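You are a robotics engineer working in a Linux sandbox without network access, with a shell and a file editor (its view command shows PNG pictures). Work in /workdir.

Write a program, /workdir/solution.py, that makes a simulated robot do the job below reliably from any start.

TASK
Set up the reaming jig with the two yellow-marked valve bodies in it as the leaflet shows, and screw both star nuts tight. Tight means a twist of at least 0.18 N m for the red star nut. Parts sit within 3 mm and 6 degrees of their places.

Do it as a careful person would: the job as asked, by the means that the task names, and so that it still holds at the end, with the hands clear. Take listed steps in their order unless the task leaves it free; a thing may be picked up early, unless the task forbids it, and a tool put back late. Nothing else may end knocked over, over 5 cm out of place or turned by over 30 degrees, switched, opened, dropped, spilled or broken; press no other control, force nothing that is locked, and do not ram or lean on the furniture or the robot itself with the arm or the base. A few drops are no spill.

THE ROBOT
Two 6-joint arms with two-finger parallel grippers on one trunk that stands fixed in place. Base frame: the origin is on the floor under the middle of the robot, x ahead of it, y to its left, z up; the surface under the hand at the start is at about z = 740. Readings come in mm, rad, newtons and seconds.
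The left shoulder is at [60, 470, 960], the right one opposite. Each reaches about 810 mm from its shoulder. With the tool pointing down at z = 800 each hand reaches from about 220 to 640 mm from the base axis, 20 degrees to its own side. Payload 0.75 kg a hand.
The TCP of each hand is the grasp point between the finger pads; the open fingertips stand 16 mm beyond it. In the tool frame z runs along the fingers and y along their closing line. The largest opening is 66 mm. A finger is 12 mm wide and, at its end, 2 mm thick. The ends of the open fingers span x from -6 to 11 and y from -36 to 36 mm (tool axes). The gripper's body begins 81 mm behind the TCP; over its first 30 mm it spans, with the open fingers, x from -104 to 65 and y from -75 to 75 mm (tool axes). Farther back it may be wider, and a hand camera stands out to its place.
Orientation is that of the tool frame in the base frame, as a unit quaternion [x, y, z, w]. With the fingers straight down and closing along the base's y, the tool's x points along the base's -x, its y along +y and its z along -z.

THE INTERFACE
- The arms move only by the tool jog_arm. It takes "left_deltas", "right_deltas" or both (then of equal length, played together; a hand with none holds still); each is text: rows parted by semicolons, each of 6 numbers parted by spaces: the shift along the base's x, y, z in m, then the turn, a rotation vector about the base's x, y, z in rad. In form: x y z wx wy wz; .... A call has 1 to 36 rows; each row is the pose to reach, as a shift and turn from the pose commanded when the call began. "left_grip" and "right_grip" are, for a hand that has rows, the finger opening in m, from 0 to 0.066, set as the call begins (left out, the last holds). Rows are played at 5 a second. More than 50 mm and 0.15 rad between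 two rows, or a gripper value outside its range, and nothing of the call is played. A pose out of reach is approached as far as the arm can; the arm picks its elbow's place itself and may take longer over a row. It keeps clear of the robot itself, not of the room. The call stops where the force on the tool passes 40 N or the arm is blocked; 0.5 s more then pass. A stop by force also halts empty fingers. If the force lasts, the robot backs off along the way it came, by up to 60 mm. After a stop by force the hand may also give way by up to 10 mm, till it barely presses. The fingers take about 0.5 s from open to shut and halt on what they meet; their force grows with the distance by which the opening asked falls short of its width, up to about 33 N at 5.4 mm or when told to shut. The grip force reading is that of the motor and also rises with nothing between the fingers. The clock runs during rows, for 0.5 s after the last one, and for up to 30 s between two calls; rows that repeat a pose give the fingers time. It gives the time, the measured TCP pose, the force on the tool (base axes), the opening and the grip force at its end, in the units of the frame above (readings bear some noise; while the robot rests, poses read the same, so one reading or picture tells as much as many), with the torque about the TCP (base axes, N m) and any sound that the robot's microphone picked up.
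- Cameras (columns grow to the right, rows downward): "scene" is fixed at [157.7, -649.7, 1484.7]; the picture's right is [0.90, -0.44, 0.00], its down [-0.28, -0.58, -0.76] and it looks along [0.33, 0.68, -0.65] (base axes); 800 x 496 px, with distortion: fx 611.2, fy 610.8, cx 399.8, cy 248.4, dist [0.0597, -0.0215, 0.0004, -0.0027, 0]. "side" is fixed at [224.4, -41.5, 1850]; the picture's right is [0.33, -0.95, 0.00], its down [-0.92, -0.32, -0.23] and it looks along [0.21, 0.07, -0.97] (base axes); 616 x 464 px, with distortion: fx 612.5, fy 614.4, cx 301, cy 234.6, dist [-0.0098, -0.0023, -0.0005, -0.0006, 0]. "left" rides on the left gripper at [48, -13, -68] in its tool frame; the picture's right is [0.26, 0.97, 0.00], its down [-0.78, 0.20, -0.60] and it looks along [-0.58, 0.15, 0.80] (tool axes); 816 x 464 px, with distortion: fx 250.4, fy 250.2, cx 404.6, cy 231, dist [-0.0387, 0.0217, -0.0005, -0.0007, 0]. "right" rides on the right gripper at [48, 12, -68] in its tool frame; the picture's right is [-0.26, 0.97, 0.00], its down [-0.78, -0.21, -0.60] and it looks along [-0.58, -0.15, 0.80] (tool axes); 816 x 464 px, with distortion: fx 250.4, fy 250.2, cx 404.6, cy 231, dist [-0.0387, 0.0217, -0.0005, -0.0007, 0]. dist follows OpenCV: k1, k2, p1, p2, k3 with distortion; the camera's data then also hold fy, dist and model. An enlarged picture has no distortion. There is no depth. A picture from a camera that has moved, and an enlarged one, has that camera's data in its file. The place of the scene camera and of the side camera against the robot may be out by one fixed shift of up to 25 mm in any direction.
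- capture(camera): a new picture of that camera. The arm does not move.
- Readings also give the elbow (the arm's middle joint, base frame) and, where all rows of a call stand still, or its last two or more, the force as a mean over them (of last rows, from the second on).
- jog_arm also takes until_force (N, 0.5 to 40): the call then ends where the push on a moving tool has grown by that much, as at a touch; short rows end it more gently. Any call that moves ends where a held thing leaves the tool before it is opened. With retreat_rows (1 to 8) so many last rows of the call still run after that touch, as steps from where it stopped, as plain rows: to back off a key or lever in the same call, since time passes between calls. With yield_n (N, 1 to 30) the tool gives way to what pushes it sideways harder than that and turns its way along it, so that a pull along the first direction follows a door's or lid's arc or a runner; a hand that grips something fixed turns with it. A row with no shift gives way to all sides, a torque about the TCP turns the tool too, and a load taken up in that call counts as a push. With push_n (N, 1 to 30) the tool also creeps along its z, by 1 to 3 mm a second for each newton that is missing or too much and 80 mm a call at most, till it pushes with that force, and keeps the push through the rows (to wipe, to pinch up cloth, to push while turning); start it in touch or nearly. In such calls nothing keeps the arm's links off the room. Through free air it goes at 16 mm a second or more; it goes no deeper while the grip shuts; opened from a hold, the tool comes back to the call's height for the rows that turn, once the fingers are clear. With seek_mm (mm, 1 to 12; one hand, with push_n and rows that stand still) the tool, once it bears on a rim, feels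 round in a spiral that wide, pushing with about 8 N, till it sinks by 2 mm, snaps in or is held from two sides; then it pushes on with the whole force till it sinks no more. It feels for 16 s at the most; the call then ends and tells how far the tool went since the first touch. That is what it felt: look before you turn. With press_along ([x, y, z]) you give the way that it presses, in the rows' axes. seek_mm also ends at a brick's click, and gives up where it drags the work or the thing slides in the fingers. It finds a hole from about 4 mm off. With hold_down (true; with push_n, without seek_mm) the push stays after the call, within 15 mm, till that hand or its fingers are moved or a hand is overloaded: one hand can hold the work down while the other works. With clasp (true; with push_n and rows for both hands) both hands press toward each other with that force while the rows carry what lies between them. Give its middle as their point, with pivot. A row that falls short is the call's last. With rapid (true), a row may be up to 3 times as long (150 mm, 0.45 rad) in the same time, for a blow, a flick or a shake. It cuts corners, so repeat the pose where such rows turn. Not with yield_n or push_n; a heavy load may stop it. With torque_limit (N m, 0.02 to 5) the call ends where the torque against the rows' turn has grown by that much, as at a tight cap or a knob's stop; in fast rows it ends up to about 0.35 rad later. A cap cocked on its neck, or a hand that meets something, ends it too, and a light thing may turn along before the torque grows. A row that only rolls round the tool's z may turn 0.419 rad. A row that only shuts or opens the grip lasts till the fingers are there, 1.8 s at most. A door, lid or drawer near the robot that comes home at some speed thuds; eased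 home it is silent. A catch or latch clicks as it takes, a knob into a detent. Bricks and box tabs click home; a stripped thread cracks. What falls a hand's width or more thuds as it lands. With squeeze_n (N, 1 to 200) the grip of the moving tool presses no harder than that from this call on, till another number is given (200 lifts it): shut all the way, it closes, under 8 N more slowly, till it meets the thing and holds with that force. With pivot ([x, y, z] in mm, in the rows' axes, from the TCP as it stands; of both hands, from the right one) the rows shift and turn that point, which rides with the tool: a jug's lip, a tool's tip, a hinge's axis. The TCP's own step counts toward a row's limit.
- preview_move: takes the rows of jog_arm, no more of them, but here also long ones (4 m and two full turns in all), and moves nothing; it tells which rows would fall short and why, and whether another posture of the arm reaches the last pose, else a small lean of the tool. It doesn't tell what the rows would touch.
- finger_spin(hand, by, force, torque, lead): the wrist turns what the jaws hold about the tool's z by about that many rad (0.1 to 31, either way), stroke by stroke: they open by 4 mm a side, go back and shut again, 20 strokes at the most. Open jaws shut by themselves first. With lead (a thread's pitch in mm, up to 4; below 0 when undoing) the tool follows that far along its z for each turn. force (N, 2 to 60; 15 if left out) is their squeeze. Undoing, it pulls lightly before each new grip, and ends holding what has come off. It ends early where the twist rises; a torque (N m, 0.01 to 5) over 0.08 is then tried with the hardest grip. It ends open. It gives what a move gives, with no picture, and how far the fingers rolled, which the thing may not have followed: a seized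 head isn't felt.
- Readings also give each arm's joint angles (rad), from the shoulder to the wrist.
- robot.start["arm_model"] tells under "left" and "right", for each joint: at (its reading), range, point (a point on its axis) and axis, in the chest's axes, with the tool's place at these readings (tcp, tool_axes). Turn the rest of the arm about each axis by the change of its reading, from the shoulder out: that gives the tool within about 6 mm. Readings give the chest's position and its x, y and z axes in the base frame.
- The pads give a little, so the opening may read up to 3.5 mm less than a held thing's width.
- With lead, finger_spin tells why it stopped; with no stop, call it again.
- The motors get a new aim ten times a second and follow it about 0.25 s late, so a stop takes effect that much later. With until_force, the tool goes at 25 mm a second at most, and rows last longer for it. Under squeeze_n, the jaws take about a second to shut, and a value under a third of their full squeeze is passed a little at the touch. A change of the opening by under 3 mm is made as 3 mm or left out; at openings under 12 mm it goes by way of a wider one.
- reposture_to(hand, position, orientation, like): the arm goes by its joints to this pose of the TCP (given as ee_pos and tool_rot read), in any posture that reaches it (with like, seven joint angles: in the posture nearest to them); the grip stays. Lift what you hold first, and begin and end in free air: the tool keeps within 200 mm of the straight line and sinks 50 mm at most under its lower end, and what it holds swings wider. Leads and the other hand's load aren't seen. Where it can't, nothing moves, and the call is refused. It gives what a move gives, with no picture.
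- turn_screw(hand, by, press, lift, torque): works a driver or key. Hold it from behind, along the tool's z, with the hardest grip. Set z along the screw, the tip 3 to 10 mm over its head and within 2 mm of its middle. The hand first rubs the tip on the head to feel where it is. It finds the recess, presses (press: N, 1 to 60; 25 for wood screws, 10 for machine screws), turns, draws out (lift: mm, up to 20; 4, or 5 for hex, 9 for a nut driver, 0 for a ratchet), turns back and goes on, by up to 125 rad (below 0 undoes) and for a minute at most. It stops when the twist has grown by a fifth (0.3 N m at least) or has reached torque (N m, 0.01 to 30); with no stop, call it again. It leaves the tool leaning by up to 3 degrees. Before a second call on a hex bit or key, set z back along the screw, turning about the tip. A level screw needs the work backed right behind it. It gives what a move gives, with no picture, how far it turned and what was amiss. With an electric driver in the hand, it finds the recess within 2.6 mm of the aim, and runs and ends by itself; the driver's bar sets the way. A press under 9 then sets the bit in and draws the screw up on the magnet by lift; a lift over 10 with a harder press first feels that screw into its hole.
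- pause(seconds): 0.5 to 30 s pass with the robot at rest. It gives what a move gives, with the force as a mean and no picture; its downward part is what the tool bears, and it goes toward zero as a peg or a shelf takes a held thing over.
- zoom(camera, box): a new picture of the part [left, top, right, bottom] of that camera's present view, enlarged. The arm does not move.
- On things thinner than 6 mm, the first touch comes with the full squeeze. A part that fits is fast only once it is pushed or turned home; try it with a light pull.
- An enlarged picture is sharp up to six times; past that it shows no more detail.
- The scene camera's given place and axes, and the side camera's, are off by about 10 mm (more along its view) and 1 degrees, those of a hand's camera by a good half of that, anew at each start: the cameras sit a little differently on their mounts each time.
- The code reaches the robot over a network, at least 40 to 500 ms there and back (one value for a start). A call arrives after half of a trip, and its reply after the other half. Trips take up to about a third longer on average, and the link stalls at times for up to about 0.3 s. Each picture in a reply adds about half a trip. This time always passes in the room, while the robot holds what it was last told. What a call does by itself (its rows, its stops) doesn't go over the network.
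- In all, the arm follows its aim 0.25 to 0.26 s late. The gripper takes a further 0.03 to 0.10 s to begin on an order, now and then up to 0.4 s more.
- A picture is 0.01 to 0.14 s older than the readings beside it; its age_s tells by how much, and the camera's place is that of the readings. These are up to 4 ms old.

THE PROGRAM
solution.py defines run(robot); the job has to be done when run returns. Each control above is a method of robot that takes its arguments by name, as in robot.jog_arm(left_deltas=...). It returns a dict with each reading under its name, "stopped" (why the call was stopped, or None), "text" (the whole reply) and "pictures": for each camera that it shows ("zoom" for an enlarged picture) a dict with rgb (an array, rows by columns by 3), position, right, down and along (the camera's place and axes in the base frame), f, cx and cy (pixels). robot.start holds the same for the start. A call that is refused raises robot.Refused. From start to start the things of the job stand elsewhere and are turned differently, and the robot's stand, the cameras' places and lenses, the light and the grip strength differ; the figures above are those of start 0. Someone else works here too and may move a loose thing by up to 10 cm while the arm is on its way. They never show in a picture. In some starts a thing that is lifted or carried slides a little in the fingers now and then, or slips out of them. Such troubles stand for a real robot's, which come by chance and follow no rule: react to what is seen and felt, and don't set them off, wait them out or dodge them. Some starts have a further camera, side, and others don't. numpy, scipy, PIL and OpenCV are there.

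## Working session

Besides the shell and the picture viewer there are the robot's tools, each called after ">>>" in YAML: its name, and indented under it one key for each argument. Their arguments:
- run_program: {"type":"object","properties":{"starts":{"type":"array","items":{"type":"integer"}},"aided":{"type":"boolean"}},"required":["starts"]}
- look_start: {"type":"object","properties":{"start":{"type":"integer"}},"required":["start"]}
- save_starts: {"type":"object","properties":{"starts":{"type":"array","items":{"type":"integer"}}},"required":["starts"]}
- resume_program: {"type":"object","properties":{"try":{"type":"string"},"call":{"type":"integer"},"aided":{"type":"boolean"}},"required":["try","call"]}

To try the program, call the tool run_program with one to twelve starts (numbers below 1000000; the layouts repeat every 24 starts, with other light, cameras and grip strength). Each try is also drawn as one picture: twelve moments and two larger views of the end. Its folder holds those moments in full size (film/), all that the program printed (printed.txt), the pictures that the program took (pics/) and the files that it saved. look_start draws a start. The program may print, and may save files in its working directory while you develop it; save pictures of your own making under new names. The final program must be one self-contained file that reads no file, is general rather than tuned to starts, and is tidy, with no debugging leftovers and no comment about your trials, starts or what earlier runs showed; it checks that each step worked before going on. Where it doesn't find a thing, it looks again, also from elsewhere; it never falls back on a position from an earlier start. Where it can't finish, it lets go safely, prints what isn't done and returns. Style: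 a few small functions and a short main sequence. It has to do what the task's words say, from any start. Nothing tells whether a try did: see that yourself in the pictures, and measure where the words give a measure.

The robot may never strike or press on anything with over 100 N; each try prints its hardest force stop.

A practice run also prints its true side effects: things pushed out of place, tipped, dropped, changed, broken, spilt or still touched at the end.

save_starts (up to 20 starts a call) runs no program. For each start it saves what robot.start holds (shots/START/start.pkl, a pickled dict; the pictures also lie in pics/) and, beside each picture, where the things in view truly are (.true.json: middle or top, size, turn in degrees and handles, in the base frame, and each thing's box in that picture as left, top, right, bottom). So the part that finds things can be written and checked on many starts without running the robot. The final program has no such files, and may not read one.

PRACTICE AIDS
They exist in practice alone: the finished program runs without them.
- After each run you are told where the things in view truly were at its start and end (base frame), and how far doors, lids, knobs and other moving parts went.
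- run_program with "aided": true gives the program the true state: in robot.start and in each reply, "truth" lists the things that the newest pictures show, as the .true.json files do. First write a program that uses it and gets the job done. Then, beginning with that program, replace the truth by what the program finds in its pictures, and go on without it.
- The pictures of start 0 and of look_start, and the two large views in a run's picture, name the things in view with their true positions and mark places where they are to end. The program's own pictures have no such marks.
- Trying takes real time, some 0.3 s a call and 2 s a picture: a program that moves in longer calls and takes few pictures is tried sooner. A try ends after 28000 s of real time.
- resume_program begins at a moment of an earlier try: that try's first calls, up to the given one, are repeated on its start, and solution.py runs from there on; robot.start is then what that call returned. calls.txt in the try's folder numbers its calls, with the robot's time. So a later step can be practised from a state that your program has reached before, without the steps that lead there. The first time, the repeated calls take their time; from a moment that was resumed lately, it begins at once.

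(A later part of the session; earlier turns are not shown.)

>>> run_program:
  starts: [146,150,151,156,157,158,159,162,164,165,166,167]
  aided: true

```text
start 146: the program ran to its end; ended at 1994 s after 1039 calls; force stops 0; side effects: none; picture: runs/037_start146/film.png
truly, at the start (base frame, mm): black vee block middle [407.0, 309.0, 753.0], turned -144.0 degrees; black vee block middle [408.0, 178.0, 753.0], turned 175.0 degrees; black vee block middle [621.0, 233.0, 753.0], turned -79.0 degrees; black vee block middle [626.0, 166.0, 753.0], turned 52.0 degrees; black vee block middle [325.0, 189.0, 753.0], turned 52.0 degrees; black vee block middle [359.0, 385.0, 753.0], turned 12.0 degrees; blue bridge plate middle [395.0, -37.0, 746.0], turned -75.0 degrees; yellow-marked valve body middle [633.0, 37.0, 765.0], turned 159.0 degrees; guide pillar middle [535.0, 361.0, 789.0], turned -98.0 degrees; knurled guide bush middle [568.0, -154.0, 751.0], turned 133.0 degrees; thick brass washer middle [549.0, -412.0, 744.0], turned -97.0 degrees; yellow-marked valve body middle [477.0, -297.0, 765.0], turned 11.0 degrees; guide pillar middle [528.0, 312.0, 789.0], turned -98.0 degrees; knurled guide bush middle [376.0, -226.0, 751.0], turned 166.0 degrees; thick brass washer middle [607.0, -58.0, 744.0], turned -131.0 degrees; red star nut middle [300.0, 23.0, 750.0], turned 115.0 degrees
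truly, at the end (base frame, mm): black vee block middle [520.0, 73.0, 766.0], turned 179.0 degrees; black vee block middle [520.0, -27.0, 766.0], turned 180.0 degrees; black vee block middle [520.0, 27.0, 766.0], turned 180.0 degrees; black vee block middle [493.0, 100.0, 766.0], turned 90.0 degrees; black vee block middle [520.0, 127.0, 766.0], turned -1.0 degrees; black vee block middle [493.0, 0.0, 766.0], turned -90.0 degrees; blue bridge plate middle [521.0, 50.0, 830.0], turned -90.0 degrees; yellow-marked valve body middle [508.0, 0.0, 798.0], turned -90.0 degrees; guide pillar middle [520.0, -82.0, 792.0], turned -112.0 degrees; knurled guide bush middle [521.0, 0.0, 836.0], turned 53.0 degrees; thick brass washer middle [520.0, 152.0, 840.0], turned -45.0 degrees; yellow-marked valve body middle [508.0, 99.0, 798.0], turned -91.0 degrees; guide pillar middle [520.0, 182.0, 792.0], turned -164.0 degrees; knurled guide bush middle [520.0, 100.0, 836.0], turned 60.0 degrees; thick brass washer middle [607.0, -58.0, 744.0], turned -131.0 degrees; red star nut middle [300.0, 23.0, 750.0], turned 115.0 degrees

start 150: the program ran to its end; ended at 1150 s after 618 calls; force stops 0; side effects: none; picture: runs/037_start150/film.png
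truly, at the start (base frame, mm): black vee block middle [396.0, 274.0, 753.0], turned -125.0 degrees; black vee block middle [389.0, 425.0, 753.0], turned -139.0 degrees; black vee block middle [437.0, 460.0, 753.0], turned -24.0 degrees; black vee block middle [491.0, 306.0, 753.0], turned -40.0 degrees; black vee block middle [309.0, 195.0, 753.0], turned -42.0 degrees; black vee block middle [486.0, 244.0, 753.0], turned 39.0 degrees; blue bridge plate middle [403.0, 40.0, 746.0], turned -83.0 degrees; yellow-marked valve body middle [646.0, -244.0, 765.0], turned 149.0 degrees; guide pillar middle [635.0, 331.0, 789.0], turned -111.0 degrees; knurled guide bush middle [323.0, -46.0, 751.0], turned 176.0 degrees; thick brass washer middle [441.0, -291.0, 744.0], turned -160.0 degrees; yellow-marked valve body middle [451.0, -376.0, 765.0], turned 151.0 degrees; guide pillar middle [617.0, 284.0, 789.0], turned -111.0 degrees; knurled guide bush middle [359.0, -181.0, 751.0], turned 76.0 degrees; thick brass washer middle [513.0, -139.0, 744.0], turned -69.0 degrees; red star nut middle [506.0, -263.0, 750.0], turned 118.0 degrees
truly, at the end (base frame, mm): black vee block middle [520.0, 128.0, 766.0], turned 0.0 degrees; black vee block middle [493.0, 100.0, 766.0], turned 90.0 degrees; black vee block middle [520.0, 28.0, 766.0], turned -180.0 degrees; black vee block middle [520.0, -27.0, 766.0], turned -180.0 degrees; black vee block middle [520.0, 74.0, 766.0], turned -180.0 degrees; black vee block middle [493.0, 1.0, 766.0], turned 90.0 degrees; blue bridge plate middle [520.0, 51.0, 830.0], turned -90.0 degrees; yellow-marked valve body middle [508.0, 1.0, 798.0], turned -90.0 degrees; guide pillar middle [520.0, 182.0, 792.0], turned -158.0 degrees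; knurled guide bush middle [520.0, 100.0, 836.0], turned -162.0 degrees; thick brass washer middle [520.0, 152.0, 840.0], turned -138.0 degrees; yellow-marked valve body middle [508.0, 100.0, 798.0], turned -90.0 degrees; guide pillar middle [520.0, -82.0, 791.0], turned 150.0 degrees; knurled guide bush middle [521.0, 1.0, 836.0], turned -74.0 degrees; thick brass washer middle [520.0, -52.0, 840.0], turned -84.0 degrees; red star nut middle [520.0, 152.0, 861.0], turned 170.0 degrees

start 151: the program ran to its end; ended at 1558 s after 830 calls; force stops 0; side effects: none; picture: runs/037_start151/film.png
truly, at the start (base frame, mm): black vee block middle [338.0, 211.0, 753.0], turned -23.0 degrees; black vee block middle [624.0, 265.0, 753.0], turned -160.0 degrees; black vee block middle [382.0, 127.0, 753.0], turned -14.0 degrees; black vee block middle [620.0, -239.0, 753.0], turned 9.0 degrees; black vee block middle [526.0, 213.0, 753.0], turned -65.0 degrees; black vee block middle [574.0, 60.0, 753.0], turned -87.0 degrees; blue bridge plate middle [370.0, -150.0, 746.0], turned -89.0 degrees; yellow-marked valve body middle [724.0, -294.0, 765.0], turned 6.0 degrees; guide pillar middle [464.0, 105.0, 789.0], turned -104.0 degrees; knurled guide bush middle [700.0, -421.0, 751.0], turned -63.0 degrees; thick brass washer middle [649.0, -329.0, 744.0], turned -133.0 degrees; yellow-marked valve body middle [431.0, -502.0, 765.0], turned 58.0 degrees; guide pillar middle [452.0, 57.0, 789.0], turned -104.0 degrees; knurled guide bush middle [309.0, -155.0, 751.0], turned -151.0 degrees; thick brass washer middle [381.0, -420.0, 744.0], turned 75.0 degrees; red star nut middle [378.0, -339.0, 750.0], turned -166.0 degrees
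truly, at the end (base frame, mm): black vee block middle [520.0, -73.0, 766.0], turned 0.0 degrees; black vee block middle [493.0, -100.0, 766.0], turned 90.0 degrees; black vee block middle [520.0, -173.0, 766.0], turned 180.0 degrees; black vee block middle [520.0, -127.0, 766.0], turned 0.0 degrees; black vee block middle [520.0, -227.0, 766.0], turned 180.0 degrees; black vee block middle [493.0, -200.0, 766.0], turned -90.0 degrees; blue bridge plate middle [520.0, -150.0, 830.0], turned -90.0 degrees; yellow-marked valve body middle [508.0, -201.0, 798.0], turned -90.0 degrees; guide pillar middle [520.0, -18.0, 791.0], turned -52.0 degrees; knurled guide bush middle [520.0, -200.0, 836.0], turned 76.0 degrees; thick brass washer middle [520.0, -252.0, 840.0], turned -101.0 degrees; yellow-marked valve body middle [509.0, -99.0, 798.0], turned -90.0 degrees; guide pillar middle [520.0, -282.0, 791.0], turned -58.0 degrees; knurled guide bush middle [520.0, -100.0, 836.0], turned -127.0 degrees; thick brass washer middle [520.0, -48.0, 840.0], turned -33.0 degrees; red star nut middle [520.0, -252.0, 861.0], turned -164.0 degrees

start 156: the program ran to its end; ended at 1345 s after 600 calls; force stops 0; side effects: none; picture: runs/037_start156/film.png
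truly, at the start (base frame, mm): black vee block middle [540.0, 152.0, 753.0], turned -152.0 degrees; black vee block middle [461.0, 307.0, 753.0], turned -168.0 degrees; black vee block middle [381.0, 346.0, 753.0], turned -151.0 degrees; black vee block middle [307.0, 167.0, 753.0], turned -17.0 degrees; black vee block middle [326.0, 236.0, 753.0], turned 164.0 degrees; black vee block middle [548.0, 230.0, 753.0], turned -129.0 degrees; blue bridge plate middle [308.0, -114.0, 746.0], turned 93.0 degrees; yellow-marked valve body middle [600.0, -200.0, 765.0], turned -45.0 degrees; guide pillar middle [461.0, 209.0, 789.0], turned -117.0 degrees; knurled guide bush middle [395.0, 67.0, 751.0], turned 50.0 degrees; thick brass washer middle [501.0, -370.0, 744.0], turned -51.0 degrees; yellow-marked valve body middle [377.0, -347.0, 765.0], turned 8.0 degrees; guide pillar middle [438.0, 164.0, 789.0], turned -117.0 degrees; knurled guide bush middle [506.0, -459.0, 751.0], turned 35.0 degrees; thick brass washer middle [373.0, -97.0, 744.0], turned 123.0 degrees; red star nut middle [405.0, -436.0, 750.0], turned 117.0 degrees
truly, at the end (base frame, mm): black vee block middle [443.0, -99.0, 766.0], turned -90.0 degrees; black vee block middle [471.0, -73.0, 766.0], turned -180.0 degrees; black vee block middle [470.0, 27.0, 766.0], turned -180.0 degrees; black vee block middle [470.0, -26.0, 766.0], turned 0.0 degrees; black vee block middle [443.0, 1.0, 766.0], turned -90.0 degrees; black vee block middle [471.0, -126.0, 766.0], turned 0.0 degrees; blue bridge plate middle [364.0, -79.0, 779.0], turned 20.0 degrees; yellow-marked valve body middle [459.0, -99.0, 798.0], turned -90.0 degrees; guide pillar middle [470.0, -182.0, 791.0], turned -122.0 degrees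; knurled guide bush middle [395.0, 67.0, 751.0], turned 50.0 degrees; thick brass washer middle [501.0, -370.0, 744.0], turned -51.0 degrees; yellow-marked valve body middle [458.0, 1.0, 798.0], turned -90.0 degrees; guide pillar middle [470.0, 82.0, 791.0], turned -164.0 degrees; knurled guide bush middle [506.0, -459.0, 751.0], turned 35.0 degrees; thick brass washer middle [373.0, -97.0, 744.0], turned 123.0 degrees; red star nut middle [405.0, -436.0, 750.0], turned 117.0 degrees

start 157: the program ran to its end; ended at 2571 s after 1151 calls; force stops 0; side effects: none; picture: runs/037_start157/film.png
truly, at the start (base frame, mm): black vee block middle [392.0, 371.0, 753.0], turned -5.0 degrees; black vee block middle [559.0, 237.0, 753.0], turned -100.0 degrees; black vee block middle [530.0, 466.0, 753.0], turned 92.0 degrees; black vee block middle [395.0, 235.0, 753.0], turned 46.0 degrees; black vee block middle [611.0, 107.0, 753.0], turned 173.0 degrees; black vee block middle [545.0, 349.0, 753.0], turned 102.0 degrees; blue bridge plate middle [376.0, 17.0, 746.0], turned -116.0 degrees; yellow-marked valve body middle [615.0, -10.0, 765.0], turned -141.0 degrees; guide pillar middle [647.0, 295.0, 789.0], turned -103.0 degrees; knurled guide bush middle [492.0, -240.0, 751.0], turned 73.0 degrees; thick brass washer middle [655.0, -344.0, 744.0], turned 129.0 degrees; yellow-marked valve body middle [476.0, -441.0, 765.0], turned 82.0 degrees; guide pillar middle [636.0, 246.0, 789.0], turned -103.0 degrees; knurled guide bush middle [447.0, -323.0, 751.0], turned 11.0 degrees; thick brass washer middle [433.0, -158.0, 744.0], turned -155.0 degrees; red star nut middle [401.0, -383.0, 750.0], turned -13.0 degrees
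truly, at the end (base frame, mm): black vee block middle [520.0, -76.0, 766.0], turned -180.0 degrees; black vee block middle [520.0, 23.0, 766.0], turned 0.0 degrees; black vee block middle [493.0, 51.0, 766.0], turned -90.0 degrees; black vee block middle [521.0, -22.0, 766.0], turned -180.0 degrees; black vee block middle [493.0, -50.0, 766.0], turned 89.0 degrees; black vee block middle [520.0, 77.0, 766.0], turned 179.0 degrees; blue bridge plate middle [376.0, 17.0, 746.0], turned -116.0 degrees; yellow-marked valve body middle [615.0, -10.0, 765.0], turned -141.0 degrees; guide pillar middle [553.0, 169.0, 760.0], turned -169.0 degrees; knurled guide bush middle [492.0, -240.0, 751.0], turned 73.0 degrees; thick brass washer middle [655.0, -344.0, 744.0], turned 129.0 degrees; yellow-marked valve body middle [476.0, -441.0, 765.0], turned 82.0 degrees; guide pillar middle [520.0, -132.0, 791.0], turned -157.0 degrees; knurled guide bush middle [447.0, -323.0, 751.0], turned 11.0 degrees; thick brass washer middle [433.0, -158.0, 744.0], turned -155.0 degrees; red star nut middle [401.0, -383.0, 750.0], turned -13.0 degrees

start 158: the program ran to its end; ended at 1364 s after 710 calls; force stops 0; side effects: none; picture: runs/037_start158/film.png
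truly, at the start (base frame, mm): black vee block middle [635.0, 327.0, 753.0], turned 20.0 degrees; black vee block middle [458.0, 503.0, 753.0], turned 121.0 degrees; black vee block middle [536.0, 380.0, 753.0], turned -115.0 degrees; black vee block middle [436.0, 99.0, 753.0], turned 85.0 degrees; black vee block middle [693.0, 449.0, 753.0], turned -35.0 degrees; black vee block middle [512.0, 482.0, 753.0], turned -36.0 degrees; blue bridge plate middle [444.0, 297.0, 746.0], turned 83.0 degrees; yellow-marked valve body middle [630.0, -61.0, 765.0], turned -122.0 degrees; guide pillar middle [610.0, 445.0, 789.0], turned -90.0 degrees; knurled guide bush middle [707.0, 248.0, 751.0], turned -5.0 degrees; thick brass washer middle [403.0, -24.0, 744.0], turned -11.0 degrees; yellow-marked valve body middle [454.0, -173.0, 765.0], turned -35.0 degrees; guide pillar middle [610.0, 395.0, 789.0], turned -90.0 degrees; knurled guide bush middle [368.0, -267.0, 751.0], turned 74.0 degrees; thick brass washer middle [388.0, 106.0, 744.0], turned 26.0 degrees; red star nut middle [458.0, -287.0, 750.0], turned 87.0 degrees
truly, at the end (base frame, mm): black vee block middle [543.0, 200.0, 766.0], turned 90.0 degrees; black vee block middle [570.0, 127.0, 766.0], turned 180.0 degrees; black vee block middle [570.0, 227.0, 766.0], turned 0.0 degrees; black vee block middle [570.0, 73.0, 766.0], turned 0.0 degrees; black vee block middle [570.0, 173.0, 766.0], turned 0.0 degrees; black vee block middle [543.0, 100.0, 766.0], turned 90.0 degrees; blue bridge plate middle [570.0, 151.0, 830.0], turned -90.0 degrees; yellow-marked valve body middle [558.0, 200.0, 798.0], turned -90.0 degrees; guide pillar middle [570.0, 18.0, 792.0], turned -25.0 degrees; knurled guide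 bush middle [570.0, 200.0, 836.0], turned 25.0 degrees; thick brass washer middle [570.0, 48.0, 840.0], turned -40.0 degrees; yellow-marked valve body middle [558.0, 100.0, 798.0], turned -90.0 degrees; guide pillar middle [570.0, 282.0, 792.0], turned 155.0 degrees; knurled guide bush middle [570.0, 100.0, 836.0], turned -158.0 degrees; thick brass washer middle [410.0, 105.0, 752.0], turned 55.0 degrees; red star nut middle [458.0, -287.0, 750.0], turned 87.0 degrees

start 159: the program ran to its end; ended at 1352 s after 699 calls; force stops 0; side effects: none; picture: runs/037_start159/film.png
truly, at the start (base frame, mm): black vee block middle [612.0, -65.0, 753.0], turned 70.0 degrees; black vee block middle [547.0, 183.0, 753.0], turned 124.0 degrees; black vee block middle [559.0, 286.0, 753.0], turned 78.0 degrees; black vee block middle [312.0, 154.0, 753.0], turned -159.0 degrees; black vee block middle [616.0, 223.0, 753.0], turned 112.0 degrees; black vee block middle [593.0, 17.0, 753.0], turned -41.0 degrees; blue bridge plate middle [367.0, -105.0, 746.0], turned 112.0 degrees; yellow-marked valve body middle [432.0, -464.0, 765.0], turned 43.0 degrees; guide pillar middle [466.0, 296.0, 789.0], turned -70.0 degrees; knurled guide bush middle [458.0, -302.0, 751.0], turned -118.0 degrees; thick brass washer middle [608.0, -243.0, 744.0], turned 134.0 degrees; yellow-marked valve body middle [614.0, -173.0, 765.0], turned 165.0 degrees; guide pillar middle [483.0, 249.0, 789.0], turned -70.0 degrees; knurled guide bush middle [529.0, -264.0, 751.0], turned 3.0 degrees; thick brass washer middle [345.0, -319.0, 744.0], turned -140.0 degrees; red star nut middle [596.0, -388.0, 750.0], turned 90.0 degrees
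truly, at the end (base frame, mm): black vee block middle [493.0, 0.0, 766.0], turned 90.0 degrees; black vee block middle [493.0, -100.0, 766.0], turned 90.0 degrees; black vee block middle [520.0, -73.0, 766.0], turned 0.0 degrees; black vee block middle [520.0, -27.0, 766.0], turned -180.0 degrees; black vee block middle [520.0, 27.0, 766.0], turned -180.0 degrees; black vee block middle [520.0, -127.0, 766.0], turned 0.0 degrees; blue bridge plate middle [520.0, -50.0, 830.0], turned 90.0 degrees; yellow-marked valve body middle [508.0, 1.0, 798.0], turned -90.0 degrees; guide pillar middle [520.0, 82.0, 791.0], turned -83.0 degrees; knurled guide bush middle [521.0, 0.0, 836.0], turned 24.0 degrees; thick brass washer middle [520.0, -152.0, 840.0], turned 177.0 degrees; yellow-marked valve body middle [508.0, -100.0, 798.0], turned -90.0 degrees; guide pillar middle [520.0, -182.0, 791.0], turned -96.0 degrees; knurled guide bush middle [520.0, -100.0, 836.0], turned -13.0 degrees; thick brass washer middle [520.0, 52.0, 840.0], turned -39.0 degrees; red star nut middle [520.0, -152.0, 861.0], turned 158.0 degrees

start 162: the program ran to its end; ended at 2766 s after 1151 calls; force stops 0; side effects: none; picture: runs/037_start162/film.png
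truly, at the start (base frame, mm): black vee block middle [503.0, 478.0, 753.0], turned -26.0 degrees; black vee block middle [364.0, 547.0, 753.0], turned 79.0 degrees; black vee block middle [309.0, 212.0, 753.0], turned 177.0 degrees; black vee block middle [441.0, 405.0, 753.0], turned 163.0 degrees; black vee block middle [572.0, 361.0, 753.0], turned -120.0 degrees; black vee block middle [515.0, 425.0, 753.0], turned -179.0 degrees; blue bridge plate middle [375.0, 161.0, 746.0], turned -91.0 degrees; yellow-marked valve body middle [563.0, -279.0, 765.0], turned -154.0 degrees; guide pillar middle [660.0, 455.0, 789.0], turned -69.0 degrees; knurled guide bush middle [448.0, -295.0, 751.0], turned -47.0 degrees; thick brass washer middle [588.0, 119.0, 744.0], turned -45.0 degrees; yellow-marked valve body middle [465.0, -106.0, 765.0], turned 147.0 degrees; guide pillar middle [679.0, 409.0, 789.0], turned -69.0 degrees; knurled guide bush middle [442.0, 27.0, 751.0], turned -1.0 degrees; thick brass washer middle [428.0, 110.0, 744.0], turned 175.0 degrees; red star nut middle [473.0, -29.0, 750.0], turned 94.0 degrees
truly, at the end (base frame, mm): black vee block middle [520.0, 73.0, 766.0], turned 180.0 degrees; black vee block middle [493.0, 100.0, 766.0], turned 90.0 degrees; black vee block middle [520.0, 127.0, 766.0], turned 0.0 degrees; black vee block middle [375.0, 165.0, 759.0], turned 1.0 degrees; black vee block middle [520.0, 173.0, 766.0], turned 180.0 degrees; black vee block middle [520.0, 227.0, 766.0], turned 0.0 degrees; blue bridge plate middle [375.0, 161.0, 746.0], turned -91.0 degrees; yellow-marked valve body middle [563.0, -279.0, 765.0], turned -154.0 degrees; guide pillar middle [660.0, 455.0, 789.0], turned -69.0 degrees; knurled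 guide bush middle [448.0, -295.0, 751.0], turned -47.0 degrees; thick brass washer middle [588.0, 119.0, 744.0], turned -45.0 degrees; yellow-marked valve body middle [465.0, -106.0, 765.0], turned 147.0 degrees; guide pillar middle [679.0, 409.0, 789.0], turned -69.0 degrees; knurled guide bush middle [442.0, 27.0, 751.0], turned -1.0 degrees; thick brass washer middle [428.0, 110.0, 744.0], turned 175.0 degrees; red star nut middle [312.0, 22.0, 750.0], turned 86.0 degrees

start 164: the program ran to its end; ended at 2477 s after 1151 calls; force stops 0; side effects: rj body1 is still touched; picture: runs/037_start164/film.png
truly, at the start (base frame, mm): black vee block middle [632.0, 268.0, 753.0], turned 50.0 degrees; black vee block middle [296.0, 49.0, 753.0], turned -140.0 degrees; black vee block middle [329.0, 361.0, 753.0], turned 69.0 degrees; black vee block middle [448.0, 83.0, 753.0], turned 68.0 degrees; black vee block middle [663.0, 162.0, 753.0], turned -157.0 degrees; black vee block middle [479.0, 379.0, 753.0], turned 102.0 degrees; blue bridge plate middle [369.0, 160.0, 746.0], turned -84.0 degrees; yellow-marked valve body middle [613.0, -16.0, 765.0], turned 95.0 degrees; guide pillar middle [616.0, 469.0, 789.0], turned -94.0 degrees; knurled guide bush middle [548.0, -234.0, 751.0], turned 37.0 degrees; thick brass washer middle [463.0, -185.0, 744.0], turned -48.0 degrees; yellow-marked valve body middle [656.0, 91.0, 765.0], turned 99.0 degrees; guide pillar middle [613.0, 420.0, 789.0], turned -94.0 degrees; knurled guide bush middle [487.0, -46.0, 751.0], turned 4.0 degrees; thick brass washer middle [296.0, 171.0, 744.0], turned -177.0 degrees; red star nut middle [633.0, -122.0, 750.0], turned -84.0 degrees
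truly, at the end (base frame, mm): black vee block middle [520.0, 173.0, 766.0], turned 179.0 degrees; black vee block middle [520.0, 227.0, 766.0], turned 0.0 degrees; black vee block middle [520.0, 73.0, 766.0], turned 180.0 degrees; black vee block middle [493.0, 100.0, 766.0], turned 90.0 degrees; black vee block middle [493.0, 200.0, 766.0], turned -90.0 degrees; black vee block middle [520.0, 127.0, 766.0], turned 0.0 degrees; blue bridge plate middle [369.0, 160.0, 746.0], turned -84.0 degrees; yellow-marked valve body middle [508.0, 100.0, 798.0], turned -90.0 degrees; guide pillar middle [520.0, 18.0, 791.0], turned 100.0 degrees; knurled guide bush middle [548.0, -234.0, 751.0], turned 37.0 degrees; thick brass washer middle [463.0, -185.0, 744.0], turned -48.0 degrees; yellow-marked valve body middle [72.0, -88.0, 166.0], turned 79.0 degrees; guide pillar middle [520.0, 282.0, 791.0], turned 123.0 degrees; knurled guide bush middle [487.0, -46.0, 751.0], turned 4.0 degrees; thick brass washer middle [296.0, 171.0, 744.0], turned -177.0 degrees; red star nut middle [633.0, -122.0, 750.0], turned -84.0 degrees

start 165: the program ran to its end; ended at 939 s after 458 calls; force stops 0; side effects: none; picture: runs/037_start165/film.png
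truly, at the start (base frame, mm): black vee block middle [327.0, 157.0, 753.0], turned -76.0 degrees; black vee block middle [387.0, 85.0, 753.0], turned 95.0 degrees; black vee block middle [537.0, 175.0, 753.0], turned 53.0 degrees; black vee block middle [416.0, 34.0, 753.0], turned 149.0 degrees; black vee block middle [473.0, 181.0, 753.0], turned 160.0 degrees; black vee block middle [429.0, 114.0, 753.0], turned -130.0 degrees; blue bridge plate middle [329.0, -94.0, 746.0], turned 92.0 degrees; yellow-marked valve body middle [638.0, -82.0, 765.0], turned 83.0 degrees; guide pillar middle [587.0, 291.0, 789.0], turned -101.0 degrees; knurled guide bush middle [411.0, -197.0, 751.0], turned -24.0 degrees; thick brass washer middle [363.0, -319.0, 744.0], turned 149.0 degrees; yellow-marked valve body middle [351.0, -472.0, 765.0], turned -3.0 degrees; guide pillar middle [577.0, 242.0, 789.0], turned -101.0 degrees; knurled guide bush middle [544.0, -334.0, 751.0], turned 96.0 degrees; thick brass washer middle [487.0, -377.0, 744.0], turned -15.0 degrees; red star nut middle [517.0, -266.0, 750.0], turned 101.0 degrees
truly, at the end (base frame, mm): black vee block middle [520.0, 27.0, 766.0], turned 0.0 degrees; black vee block middle [520.0, -127.0, 766.0], turned 0.0 degrees; black vee block middle [493.0, 0.0, 766.0], turned 91.0 degrees; black vee block middle [520.0, -73.0, 766.0], turned -180.0 degrees; black vee block middle [493.0, -100.0, 766.0], turned 89.0 degrees; black vee block middle [520.0, -27.0, 766.0], turned -180.0 degrees; blue bridge plate middle [329.0, -94.0, 746.0], turned 92.0 degrees; yellow-marked valve body middle [592.0, -115.0, 767.0], turned 93.0 degrees; guide pillar middle [520.0, -182.0, 791.0], turned -96.0 degrees; knurled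 guide bush middle [411.0, -197.0, 751.0], turned -24.0 degrees; thick brass washer middle [363.0, -319.0, 744.0], turned 149.0 degrees; yellow-marked valve body middle [509.0, 1.0, 798.0], turned -90.0 degrees; guide pillar middle [520.0, 82.0, 791.0], turned -132.0 degrees; knurled guide bush middle [544.0, -334.0, 751.0], turned 96.0 degrees; thick brass washer middle [487.0, -377.0, 744.0], turned -15.0 degrees; red star nut middle [517.0, -266.0, 750.0], turned 101.0 degrees

start 166: the program ran to its end; ended at 2555 s after 1151 calls; force stops 0; side effects: none; picture: runs/037_start166/film.png
truly, at the start (base frame, mm): black vee block middle [346.0, 296.0, 753.0], turned 52.0 degrees; black vee block middle [309.0, 239.0, 753.0], turned -80.0 degrees; black vee block middle [430.0, 292.0, 753.0], turned 128.0 degrees; black vee block middle [304.0, 24.0, 753.0], turned -106.0 degrees; black vee block middle [495.0, 334.0, 753.0], turned -124.0 degrees; black vee block middle [463.0, 482.0, 753.0], turned 157.0 degrees; blue bridge plate middle [402.0, 69.0, 746.0], turned -92.0 degrees; yellow-marked valve body middle [653.0, -154.0, 765.0], turned 34.0 degrees; guide pillar middle [569.0, 297.0, 789.0], turned -55.0 degrees; knurled guide bush middle [672.0, -350.0, 751.0], turned 19.0 degrees; thick brass washer middle [531.0, -291.0, 744.0], turned 71.0 degrees; yellow-marked valve body middle [369.0, -402.0, 765.0], turned 15.0 degrees; guide pillar middle [598.0, 256.0, 789.0], turned -55.0 degrees; knurled guide bush middle [601.0, 61.0, 751.0], turned 68.0 degrees; thick brass washer middle [453.0, -299.0, 744.0], turned 52.0 degrees; red star nut middle [336.0, -121.0, 750.0], turned -118.0 degrees
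truly, at the end (base frame, mm): black vee block middle [520.0, 73.0, 766.0], turned -180.0 degrees; black vee block middle [520.0, 127.0, 766.0], turned -180.0 degrees; black vee block middle [520.0, 27.0, 766.0], turned 0.0 degrees; black vee block middle [493.0, 0.0, 766.0], turned -90.0 degrees; black vee block middle [493.0, 100.0, 766.0], turned -90.0 degrees; black vee block middle [520.0, -27.0, 766.0], turned 180.0 degrees; blue bridge plate middle [402.0, 69.0, 746.0], turned -92.0 degrees; yellow-marked valve body middle [653.0, -154.0, 765.0], turned 34.0 degrees; guide pillar middle [414.0, 71.0, 797.0], turned -91.0 degrees; knurled guide bush middle [672.0, -350.0, 751.0], turned 19.0 degrees; thick brass washer middle [531.0, -291.0, 744.0], turned 71.0 degrees; yellow-marked valve body middle [369.0, -402.0, 765.0], turned 15.0 degrees; guide pillar middle [520.0, -82.0, 791.0], turned -97.0 degrees; knurled guide bush middle [601.0, 61.0, 751.0], turned 68.0 degrees; thick brass washer middle [453.0, -299.0, 744.0], turned 52.0 degrees; red star nut middle [336.0, -121.0, 750.0], turned -118.0 degrees

start 167: the program ran to its end; ended at 1141 s after 596 calls; force stops 0; side effects: none; picture: runs/037_start167/film.png
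truly, at the start (base frame, mm): black vee block middle [427.0, 106.0, 753.0], turned -172.0 degrees; black vee block middle [498.0, 410.0, 753.0], turned -93.0 degrees; black vee block middle [530.0, 297.0, 753.0], turned 80.0 degrees; black vee block middle [432.0, -66.0, 753.0], turned 15.0 degrees; black vee block middle [485.0, 285.0, 753.0], turned 12.0 degrees; black vee block middle [399.0, 471.0, 753.0], turned -71.0 degrees; blue bridge plate middle [370.0, 50.0, 746.0], turned -89.0 degrees; yellow-marked valve body middle [635.0, -96.0, 765.0], turned -1.0 degrees; guide pillar middle [598.0, 239.0, 789.0], turned -64.0 degrees; knurled guide bush middle [311.0, -36.0, 751.0], turned 12.0 degrees; thick brass washer middle [392.0, 263.0, 744.0], turned 147.0 degrees; yellow-marked valve body middle [360.0, -296.0, 765.0], turned 127.0 degrees; guide pillar middle [621.0, 194.0, 789.0], turned -64.0 degrees; knurled guide bush middle [523.0, -413.0, 751.0], turned -117.0 degrees; thick brass washer middle [425.0, 35.0, 744.0], turned -166.0 degrees; red star nut middle [578.0, -344.0, 750.0], turned -16.0 degrees
truly, at the end (base frame, mm): black vee block middle [493.0, 0.0, 766.0], turned 90.0 degrees; black vee block middle [520.0, 127.0, 766.0], turned -180.0 degrees; black vee block middle [493.0, 100.0, 766.0], turned -90.0 degrees; black vee block middle [520.0, -27.0, 766.0], turned 1.0 degrees; black vee block middle [520.0, 27.0, 766.0], turned 1.0 degrees; black vee block middle [520.0, 73.0, 766.0], turned 0.0 degrees; blue bridge plate middle [520.0, 50.0, 830.0], turned -90.0 degrees; yellow-marked valve body middle [508.0, 1.0, 798.0], turned -89.0 degrees; guide pillar middle [520.0, -82.0, 791.0], turned -83.0 degrees; knurled guide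 bush middle [521.0, 100.0, 836.0], turned 134.0 degrees; thick brass washer middle [520.0, 152.0, 840.0], turned 99.0 degrees; yellow-marked valve body middle [508.0, 100.0, 798.0], turned -90.0 degrees; guide pillar middle [520.0, 182.0, 791.0], turned -86.0 degrees; knurled guide bush middle [521.0, 1.0, 836.0], turned 160.0 degrees; thick brass washer middle [520.0, -52.0, 840.0], turned -160.0 degrees; red star nut middle [520.0, -52.0, 861.0], turned 30.0 degrees
```

```bash
cd /workdir; for d in runs/037_*; do echo "== $d"; ls $d | head -20 | tr '\n' ' ' >/dev/null; grep -h "NOTE\|Traceback\|Error" $d/log.txt | cut -c1-150 | awk 'NR<=14'; done | head -170
```

```text
== runs/037_start146
 212   400 NOTE DROP [358.7 -82.2 801.0]
 214   403 NOTE lost <396.4 -72.4 803.3 y61.7 t0.4>
 218   408 NOTE stand <356.5 -84.8 754.0 y0.0 t0.0> 0.90 226.13
 299   555 NOTE DROP [433.2 -190.6 781.2]
 301   558 NOTE lost <412.8 -157.7 786.4 y-21.8 t0.5>
 314   579 NOTE examined 3 0.80 <430.2 -191.5 739.3 y-18.9 t0.2> [0.0 -0.0 1.0] ([417.0, -213.0, 765.0], -17.0)
 502   949 NOTE step back washer True
 530   997 NOTE DROP [447.5 52.0 831.4]
 532  1000 NOTE lost <418.3 39.3 805.2 y15.1 t0.1>
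 545  1021 NOTE examined 3 0.87 <448.1 52.1 739.5 y-0.0 t0.2> [0.0 0.0 1.0] ([434.0, 43.0, 751.0], -176.0)
 623  1172 NOTE DROP [449.6 64.9 841.2]
 625  1175 NOTE lost <475.9 44.1 870.6 y-20.8 t7.0>
 638  1200 NOTE examined 3 0.95 <422.7 136.0 760.9 y-0.0 t0.1> [0.0 -0.0 -1.0] ([409.0, 126.0, 751.0], -123.0)
 645  1220 NOTE ease
== runs/037_start150
  41    90 NOTE DROP [506.1 9.0 801.9]
  43    93 NOTE lost <511.7 -22.9 797.7 y5.9 t4.6>
  61   141 NOTE examined 3 0.84 <497.7 33.9 757.7 y72.0 t0.1> [0.0 0.0 1.0] ([502.0, 47.0, 773.0], -108.0)
 210   398 NOTE DROP [539.4 163.6 901.6]
 212   402 NOTE lost <517.7 134.1 903.0 y52.3 t0.7>
 236   439 NOTE examined 2 0.66 <536.7 165.0 772.3 y-13.2 t2.6> [0.0 -0.0 1.0] ([542.0, 177.0, 805.0], -125.0)
 614  1138 NOTE DONE
 618  1150 NOTE end
== runs/037_start151
 175   371 NOTE DROP [374.1 6.9 831.4]
 177   374 NOTE lost <342.6 -6.8 806.2 y2.1 t0.1>
 192   417 NOTE examined 2 0.96 <372.7 6.8 738.2 y-175.2 t0.3> [-0.0 0.0 1.0] ([372.0, 20.0, 753.0], -178.0)
 312   629 NOTE DROP [474.3 -181.3 803.8]
 314   632 NOTE lost <505.3 -205.7 803.5 y92.8 t0.1>
 327   655 NOTE examined 3 0.93 <474.5 -181.9 759.7 y77.8 t0.1> [0.0 0.0 1.0] ([463.0, -176.0, 773.0], -105.0)
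 388   777 NOTE ease
 526  1005 NOTE DROP [549.3 -209.5 872.6]
 528  1008 NOTE lost <534.4 -203.1 872.8 y17.5 t0.1>
 548  1038 NOTE examined 1 0.66 <555.9 -187.6 834.2 y13.1 t52.5> [0.6 0.6 0.6] ([536.0, -208.0, 847.0], -47.0)
 588  1112 NOTE examined 3 0.94 <348.4 -178.6 761.4 y0.0 t0.2> [0.0 0.0 -1.0] ([338.0, -168.0, 751.0], 14.0)
 598  1140 NOTE DROP [342.7 -186.8 804.1]
 600  1143 NOTE step back guide bush False
 600  1143 NOTE lost <325.1 -188.5 808.2 y-1.1 t21.1>
== runs/037_start156
  45   102 NOTE lost <470.8 22.8 798.0 y-178.1 t0.2>
  64   139 NOTE examined 3 0.82 <464.1 22.1 757.5 y2.7 t16.1> [-0.3 0.0 1.0] ([467.0, 28.0, 769.0], 0.0)
  79   181 NOTE DROP [460.7 22.3 839.4]
  81   184 NOTE lost <473.2 -18.5 841.7 y6.5 t14.2>
  94   207 NOTE examined 3 0.86 <461.9 -19.2 766.5 y6.3 t89.8> [-0.0 1.0 0.0] ([462.0, -27.0, 767.0], -174.0)
 118   257 NOTE ease
 122   264 NOTE DROP [381.4 16.7 859.5]
 124   268 NOTE lost <389.0 20.1 860.7 y47.0 t80.4>
 136   294 NOTE examined 2 0.95 <310.9 38.5 746.3 y114.1 t89.9> [-0.0 1.0 0.0] ([323.0, 55.0, 747.0], -68.0)
 253   525 NOTE DROP [365.3 16.5 788.5]
 255   528 NOTE lost <358.7 -12.9 771.7 y-45.4 t0.2>
 268   557 NOTE examined 1 0.92 <377.9 -8.5 747.1 y-27.2 t89.9> [0.0 1.0 -0.0] ([371.0, -12.0, 747.0], 150.0)
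 321   678 NOTE ease
 365   762 NOTE ease
== runs/037_start157
 183   405 NOTE DROP [432.8 -2.8 784.8]
 185   408 NOTE lost <462.0 -20.7 805.0 y-74.1 t2.2>
 198   431 NOTE examined 3 0.79 <436.2 -2.3 738.7 y120.2 t0.3> [0.0 -0.0 1.0] ([438.0, -9.0, 753.0], -60.0)
 320   679 NOTE DROP [547.9 182.6 832.5]
 322   683 NOTE lost <519.2 160.6 813.8 y51.4 t1.0>
 335   704 NOTE examined 3 0.54 <562.1 143.7 751.5 y-80.0 t86.6> [-1.0 0.0 -0.1] ([553.0, 169.0, 760.0], -169.0)
 392   841 NOTE missing [553.0 169.0 760.0] [636.0 246.0 789.0]
 407   872 NOTE examined 3 0.50 <543.7 206.5 750.8 y110.0 t86.6> [-1.0 0.0 -0.1] ([553.0, 169.0, 760.0], -169.0)
 411   888 NOTE stand <516.6 138.2 760.0 y-89.4 t0.0> 0.53 280.89
 520  1125 NOTE examined 3 0.54 <546.8 209.5 751.9 y109.9 t86.4> [-1.0 -0.0 -0.1] ([553.0, 169.0, 760.0], -169.0)
 584  1278 NOTE examined 3 0.52 <560.1 137.1 750.1 y-80.0 t86.6> [-1.0 -0.0 -0.1] ([553.0, 169.0, 760.0], -169.0)
 640  1403 NOTE examined 3 0.56 <545.9 207.5 749.1 y110.0 t86.5> [-1.0 -0.0 -0.1] ([553.0, 169.0, 760.0], -169.0)
 699  1536 NOTE examined 3 0.50 <554.3 209.0 739.1 y-151.7 t73.2> [-0.8 -0.5 0.3] ([553.0, 169.0, 760.0], -169.0)
 745  1651 NOTE step back guide pillar True
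== runs/037_start158
 220   410 NOTE DROP [571.4 297.1 800.2]
 222   413 NOTE lost <564.4 275.8 804.0 y7.8 t0.3>
 235   433 NOTE examined 3 0.65 <577.1 343.4 747.8 y-70.0 t86.5> [-1.0 0.0 -0.1] ([570.0, 379.0, 749.0], 23.0)
 293   553 NOTE DROP [468.2 64.0 835.4]
 295   556 NOTE lost <500.1 70.8 867.8 y-73.8 t4.4>
 308   575 NOTE examined 3 0.84 <478.5 62.7 739.9 y-63.0 t0.4> [0.0 -0.0 1.0] ([471.0, 65.0, 765.0], -63.0)
 341   657 NOTE DROP [467.1 14.0 845.6]
 343   660 NOTE lost <433.6 24.1 823.6 y-95.5 t0.6>
 358   693 NOTE examined 3 0.84 <466.5 13.0 740.3 y-101.6 t0.4> [0.0 -0.0 1.0] ([457.0, 23.0, 765.0], -102.0)
 392   766 NOTE DROP [468.4 249.9 831.5]
 394   769 NOTE lost <480.5 237.0 833.6 y147.4 t19.2>
 407   790 NOTE examined 2 0.46 <418.0 322.0 787.3 y130.0 t67.4> [-0.3 -0.9 -0.4] ([466.0, 262.0, 781.0], 131.0)
 424   832 NOTE ease
 523  1004 NOTE ease
== runs/037_start159
 268   539 NOTE DROP [442.6 -87.0 778.6]
 270   542 NOTE lost <458.5 -71.4 800.0 y73.1 t0.5>
 286   580 NOTE examined 3 0.89 <443.0 -86.3 738.3 y67.3 t0.1> [0.0 0.0 1.0] ([425.0, -76.0, 753.0], 61.0)
 476   955 NOTE DROP [543.1 -58.8 875.3]
 478   958 NOTE lost <539.0 -34.7 875.7 y-141.7 t10.6>
 492   984 NOTE examined 2 0.90 <543.1 -56.0 835.6 y-0.0 t0.1> [0.0 0.0 1.0] ([528.0, -55.0, 847.0], 86.0)
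 547  1088 NOTE DROP [447.9 -238.7 814.9]
 549  1091 NOTE lost <466.3 -201.3 821.0 y-49.6 t25.8>
 654  1264 NOTE DROP [557.0 -166.0 895.6]
 656  1267 NOTE lost <544.9 -152.1 897.1 y28.5 t0.3>
 669  1287 NOTE examined 2 0.71 <582.4 -212.4 746.1 y-48.2 t40.7> [-0.6 -0.3 0.8] ([555.0, -218.0, 753.0], 175.0)
 695  1340 NOTE DONE
 699  1352 NOTE end
== runs/037_start162
  41   107 NOTE DROP [589.3 275.4 825.6]
  43   110 NOTE lost <587.4 239.3 826.9 y35.0 t0.4>
  57   136 NOTE examined 2 0.93 <596.8 287.1 738.2 y28.4 t0.3> [-0.0 -0.0 1.0] ([586.0, 301.0, 753.0], -149.0)
 144   315 NOTE DROP [509.9 239.4 896.4]
 146   319 NOTE lost <515.0 213.6 897.8 y49.1 t11.4>
 179   394 NOTE examined 2 0.55 <495.1 1.4 739.1 y-40.9 t65.9> [0.7 0.6 0.4] ([520.0, 73.0, 766.0], 180.0)
 223   504 NOTE missing [520.0 73.0 766.0] [493.0 100.0 766.0]
 457  1039 NOTE examined 2 0.54 <474.7 -5.3 765.6 y177.6 t0.0> [-0.0 0.0 -1.0] ([520.0, 73.0, 766.0], 180.0)
 602  1391 NOTE examined 2 0.31 <541.0 278.6 775.0 y16.9 t90.0> [-1.0 0.0 -0.0] ([520.0, 227.0, 766.0], 0.0)
 627  1459 NOTE examined 2 0.59 <488.4 -11.7 754.2 y131.3 t66.6> [-0.6 -0.7 0.4] ([520.0, 73.0, 766.0], 180.0)
 627  1459 NOTE step back vee block True
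 777  1830 NOTE examined 2 0.32 <541.0 278.8 774.5 y28.8 t90.0> [-1.0 -0.0 -0.0] ([520.0, 227.0, 766.0], 0.0)
 802  1897 NOTE examined 2 0.54 <474.2 -4.1 764.7 y-2.7 t0.1> [0.0 -0.0 -1.0] ([520.0, 73.0, 766.0], 180.0)
 847  2013 NOTE step back vee block False
== runs/037_start164
  40    92 NOTE DROP [623.1 204.4 808.5]
  42    96 NOTE lost <607.2 169.2 811.6 y27.8 t0.3>
  56   120 NOTE examined 3 0.91 <610.3 198.3 738.4 y42.9 t0.4> [0.0 -0.0 1.0] ([588.0, 193.0, 753.0], 40.0)
  93   203 NOTE examined 2 0.94 <334.3 -20.5 738.1 y43.3 t0.2> [-0.0 0.0 1.0] ([303.0, -16.0, 753.0], -139.0)
 145   302 NOTE ease
 192   377 NOTE ease
 217   427 NOTE DROP [636.7 348.8 799.3]
 219   431 NOTE lost <640.9 317.8 790.6 y130.1 t26.8>
 232   452 NOTE examined 3 0.74 <611.9 364.3 749.2 y-30.0 t86.6> [-1.0 -0.0 -0.1] ([571.0, 374.0, 749.0], -130.0)
 267   524 NOTE ease
 271   531 NOTE DROP [596.1 346.5 787.4]
 273   534 NOTE lost <588.4 340.6 790.6 y-101.5 t77.7>
 286   557 NOTE examined 3 0.80 <588.2 344.1 748.5 y-0.1 t86.3> [-1.0 -0.0 -0.1] ([542.0, 343.0, 749.0], -112.0)
 293   579 NOTE ease
== runs/037_start165
 226   459 NOTE lost <588.4 298.3 791.6 y78.6 t0.8>
 231   465 NOTE stand <587.2 298.5 760.1 y79.3 t1.1> 0.87 232.59
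 309   628 NOTE lost <400.4 -437.5 787.6 y26.3 t12.6>
 323   651 NOTE examined 3 0.83 <389.3 -429.5 740.1 y20.2 t0.4> [0.0 -0.0 1.0] ([388.0, -449.0, 765.0], 20.0)
 357   729 NOTE ease
 361   737 NOTE lost <600.7 -138.1 823.4 y32.4 t25.4>
 375   763 NOTE examined 3 0.78 <620.8 -107.5 753.8 y92.8 t86.4> [-0.1 -1.0 0.1] ([592.0, -115.0, 767.0], 93.0)
 394   818 NOTE step back valve body True
 409   840 NOTE step back valve body False
 424   866 NOTE step back valve body True
 439   892 NOTE step back valve body False
 453   918 NOTE FAILED no hand can take the valve body
 458   938 NOTE end
== runs/037_start166
 198   382 NOTE DROP [417.1 76.3 808.2]
 200   385 NOTE lost <442.1 49.5 838.5 y89.6 t1.4>
 269   548 NOTE missing [414.0 71.0 797.0] [597.0 257.0 789.0]
 388   830 NOTE stand <432.7 63.8 754.0 y0.0 t0.0> 0.54 305.23
 564  1230 NOTE stand <432.4 63.4 754.0 y0.0 t0.0> 0.52 304.87
 626  1376 NOTE step back guide pillar True
 740  1634 NOTE stand <432.6 62.8 754.0 y0.0 t0.0> 0.51 305.12
 854  1888 NOTE step back guide pillar False
 859  1904 NOTE stand <432.9 62.5 754.0 y0.0 t0.0> 0.53 304.68
 976  2162 NOTE stand <432.6 62.9 754.0 y0.0 t0.0> 0.50 306.11
1027  2271 NOTE stand <434.4 58.8 754.0 y0.0 t0.0> 0.51 307.12
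1081  2387 NOTE step back guide pillar True
1086  2403 NOTE stand <432.8 63.5 754.0 y0.0 t0.0> 0.54 305.70
1151  2555 NOTE LIMIT
== runs/037_start167
 387   740 NOTE DROP [439.0 29.5 831.9]
 389   742 NOTE lost <470.7 49.9 865.4 y14.7 t0.3>
 402   763 NOTE examined 3 0.79 <438.0 18.9 752.9 y88.2 t89.8> [-1.0 -0.0 -0.0] ([421.0, -3.0, 755.0], -6.0)
 440   844 NOTE DROP [473.5 19.6 864.5]
 442   848 NOTE lost <495.7 1.0 878.4 y-0.3 t0.8>
 488   944 NOTE DROP [447.0 242.4 835.1]
 490   948 NOTE lost <474.1 223.8 865.2 y-29.7 t1.4>
 591  1126 NOTE DONE
 596  1141 NOTE end
```

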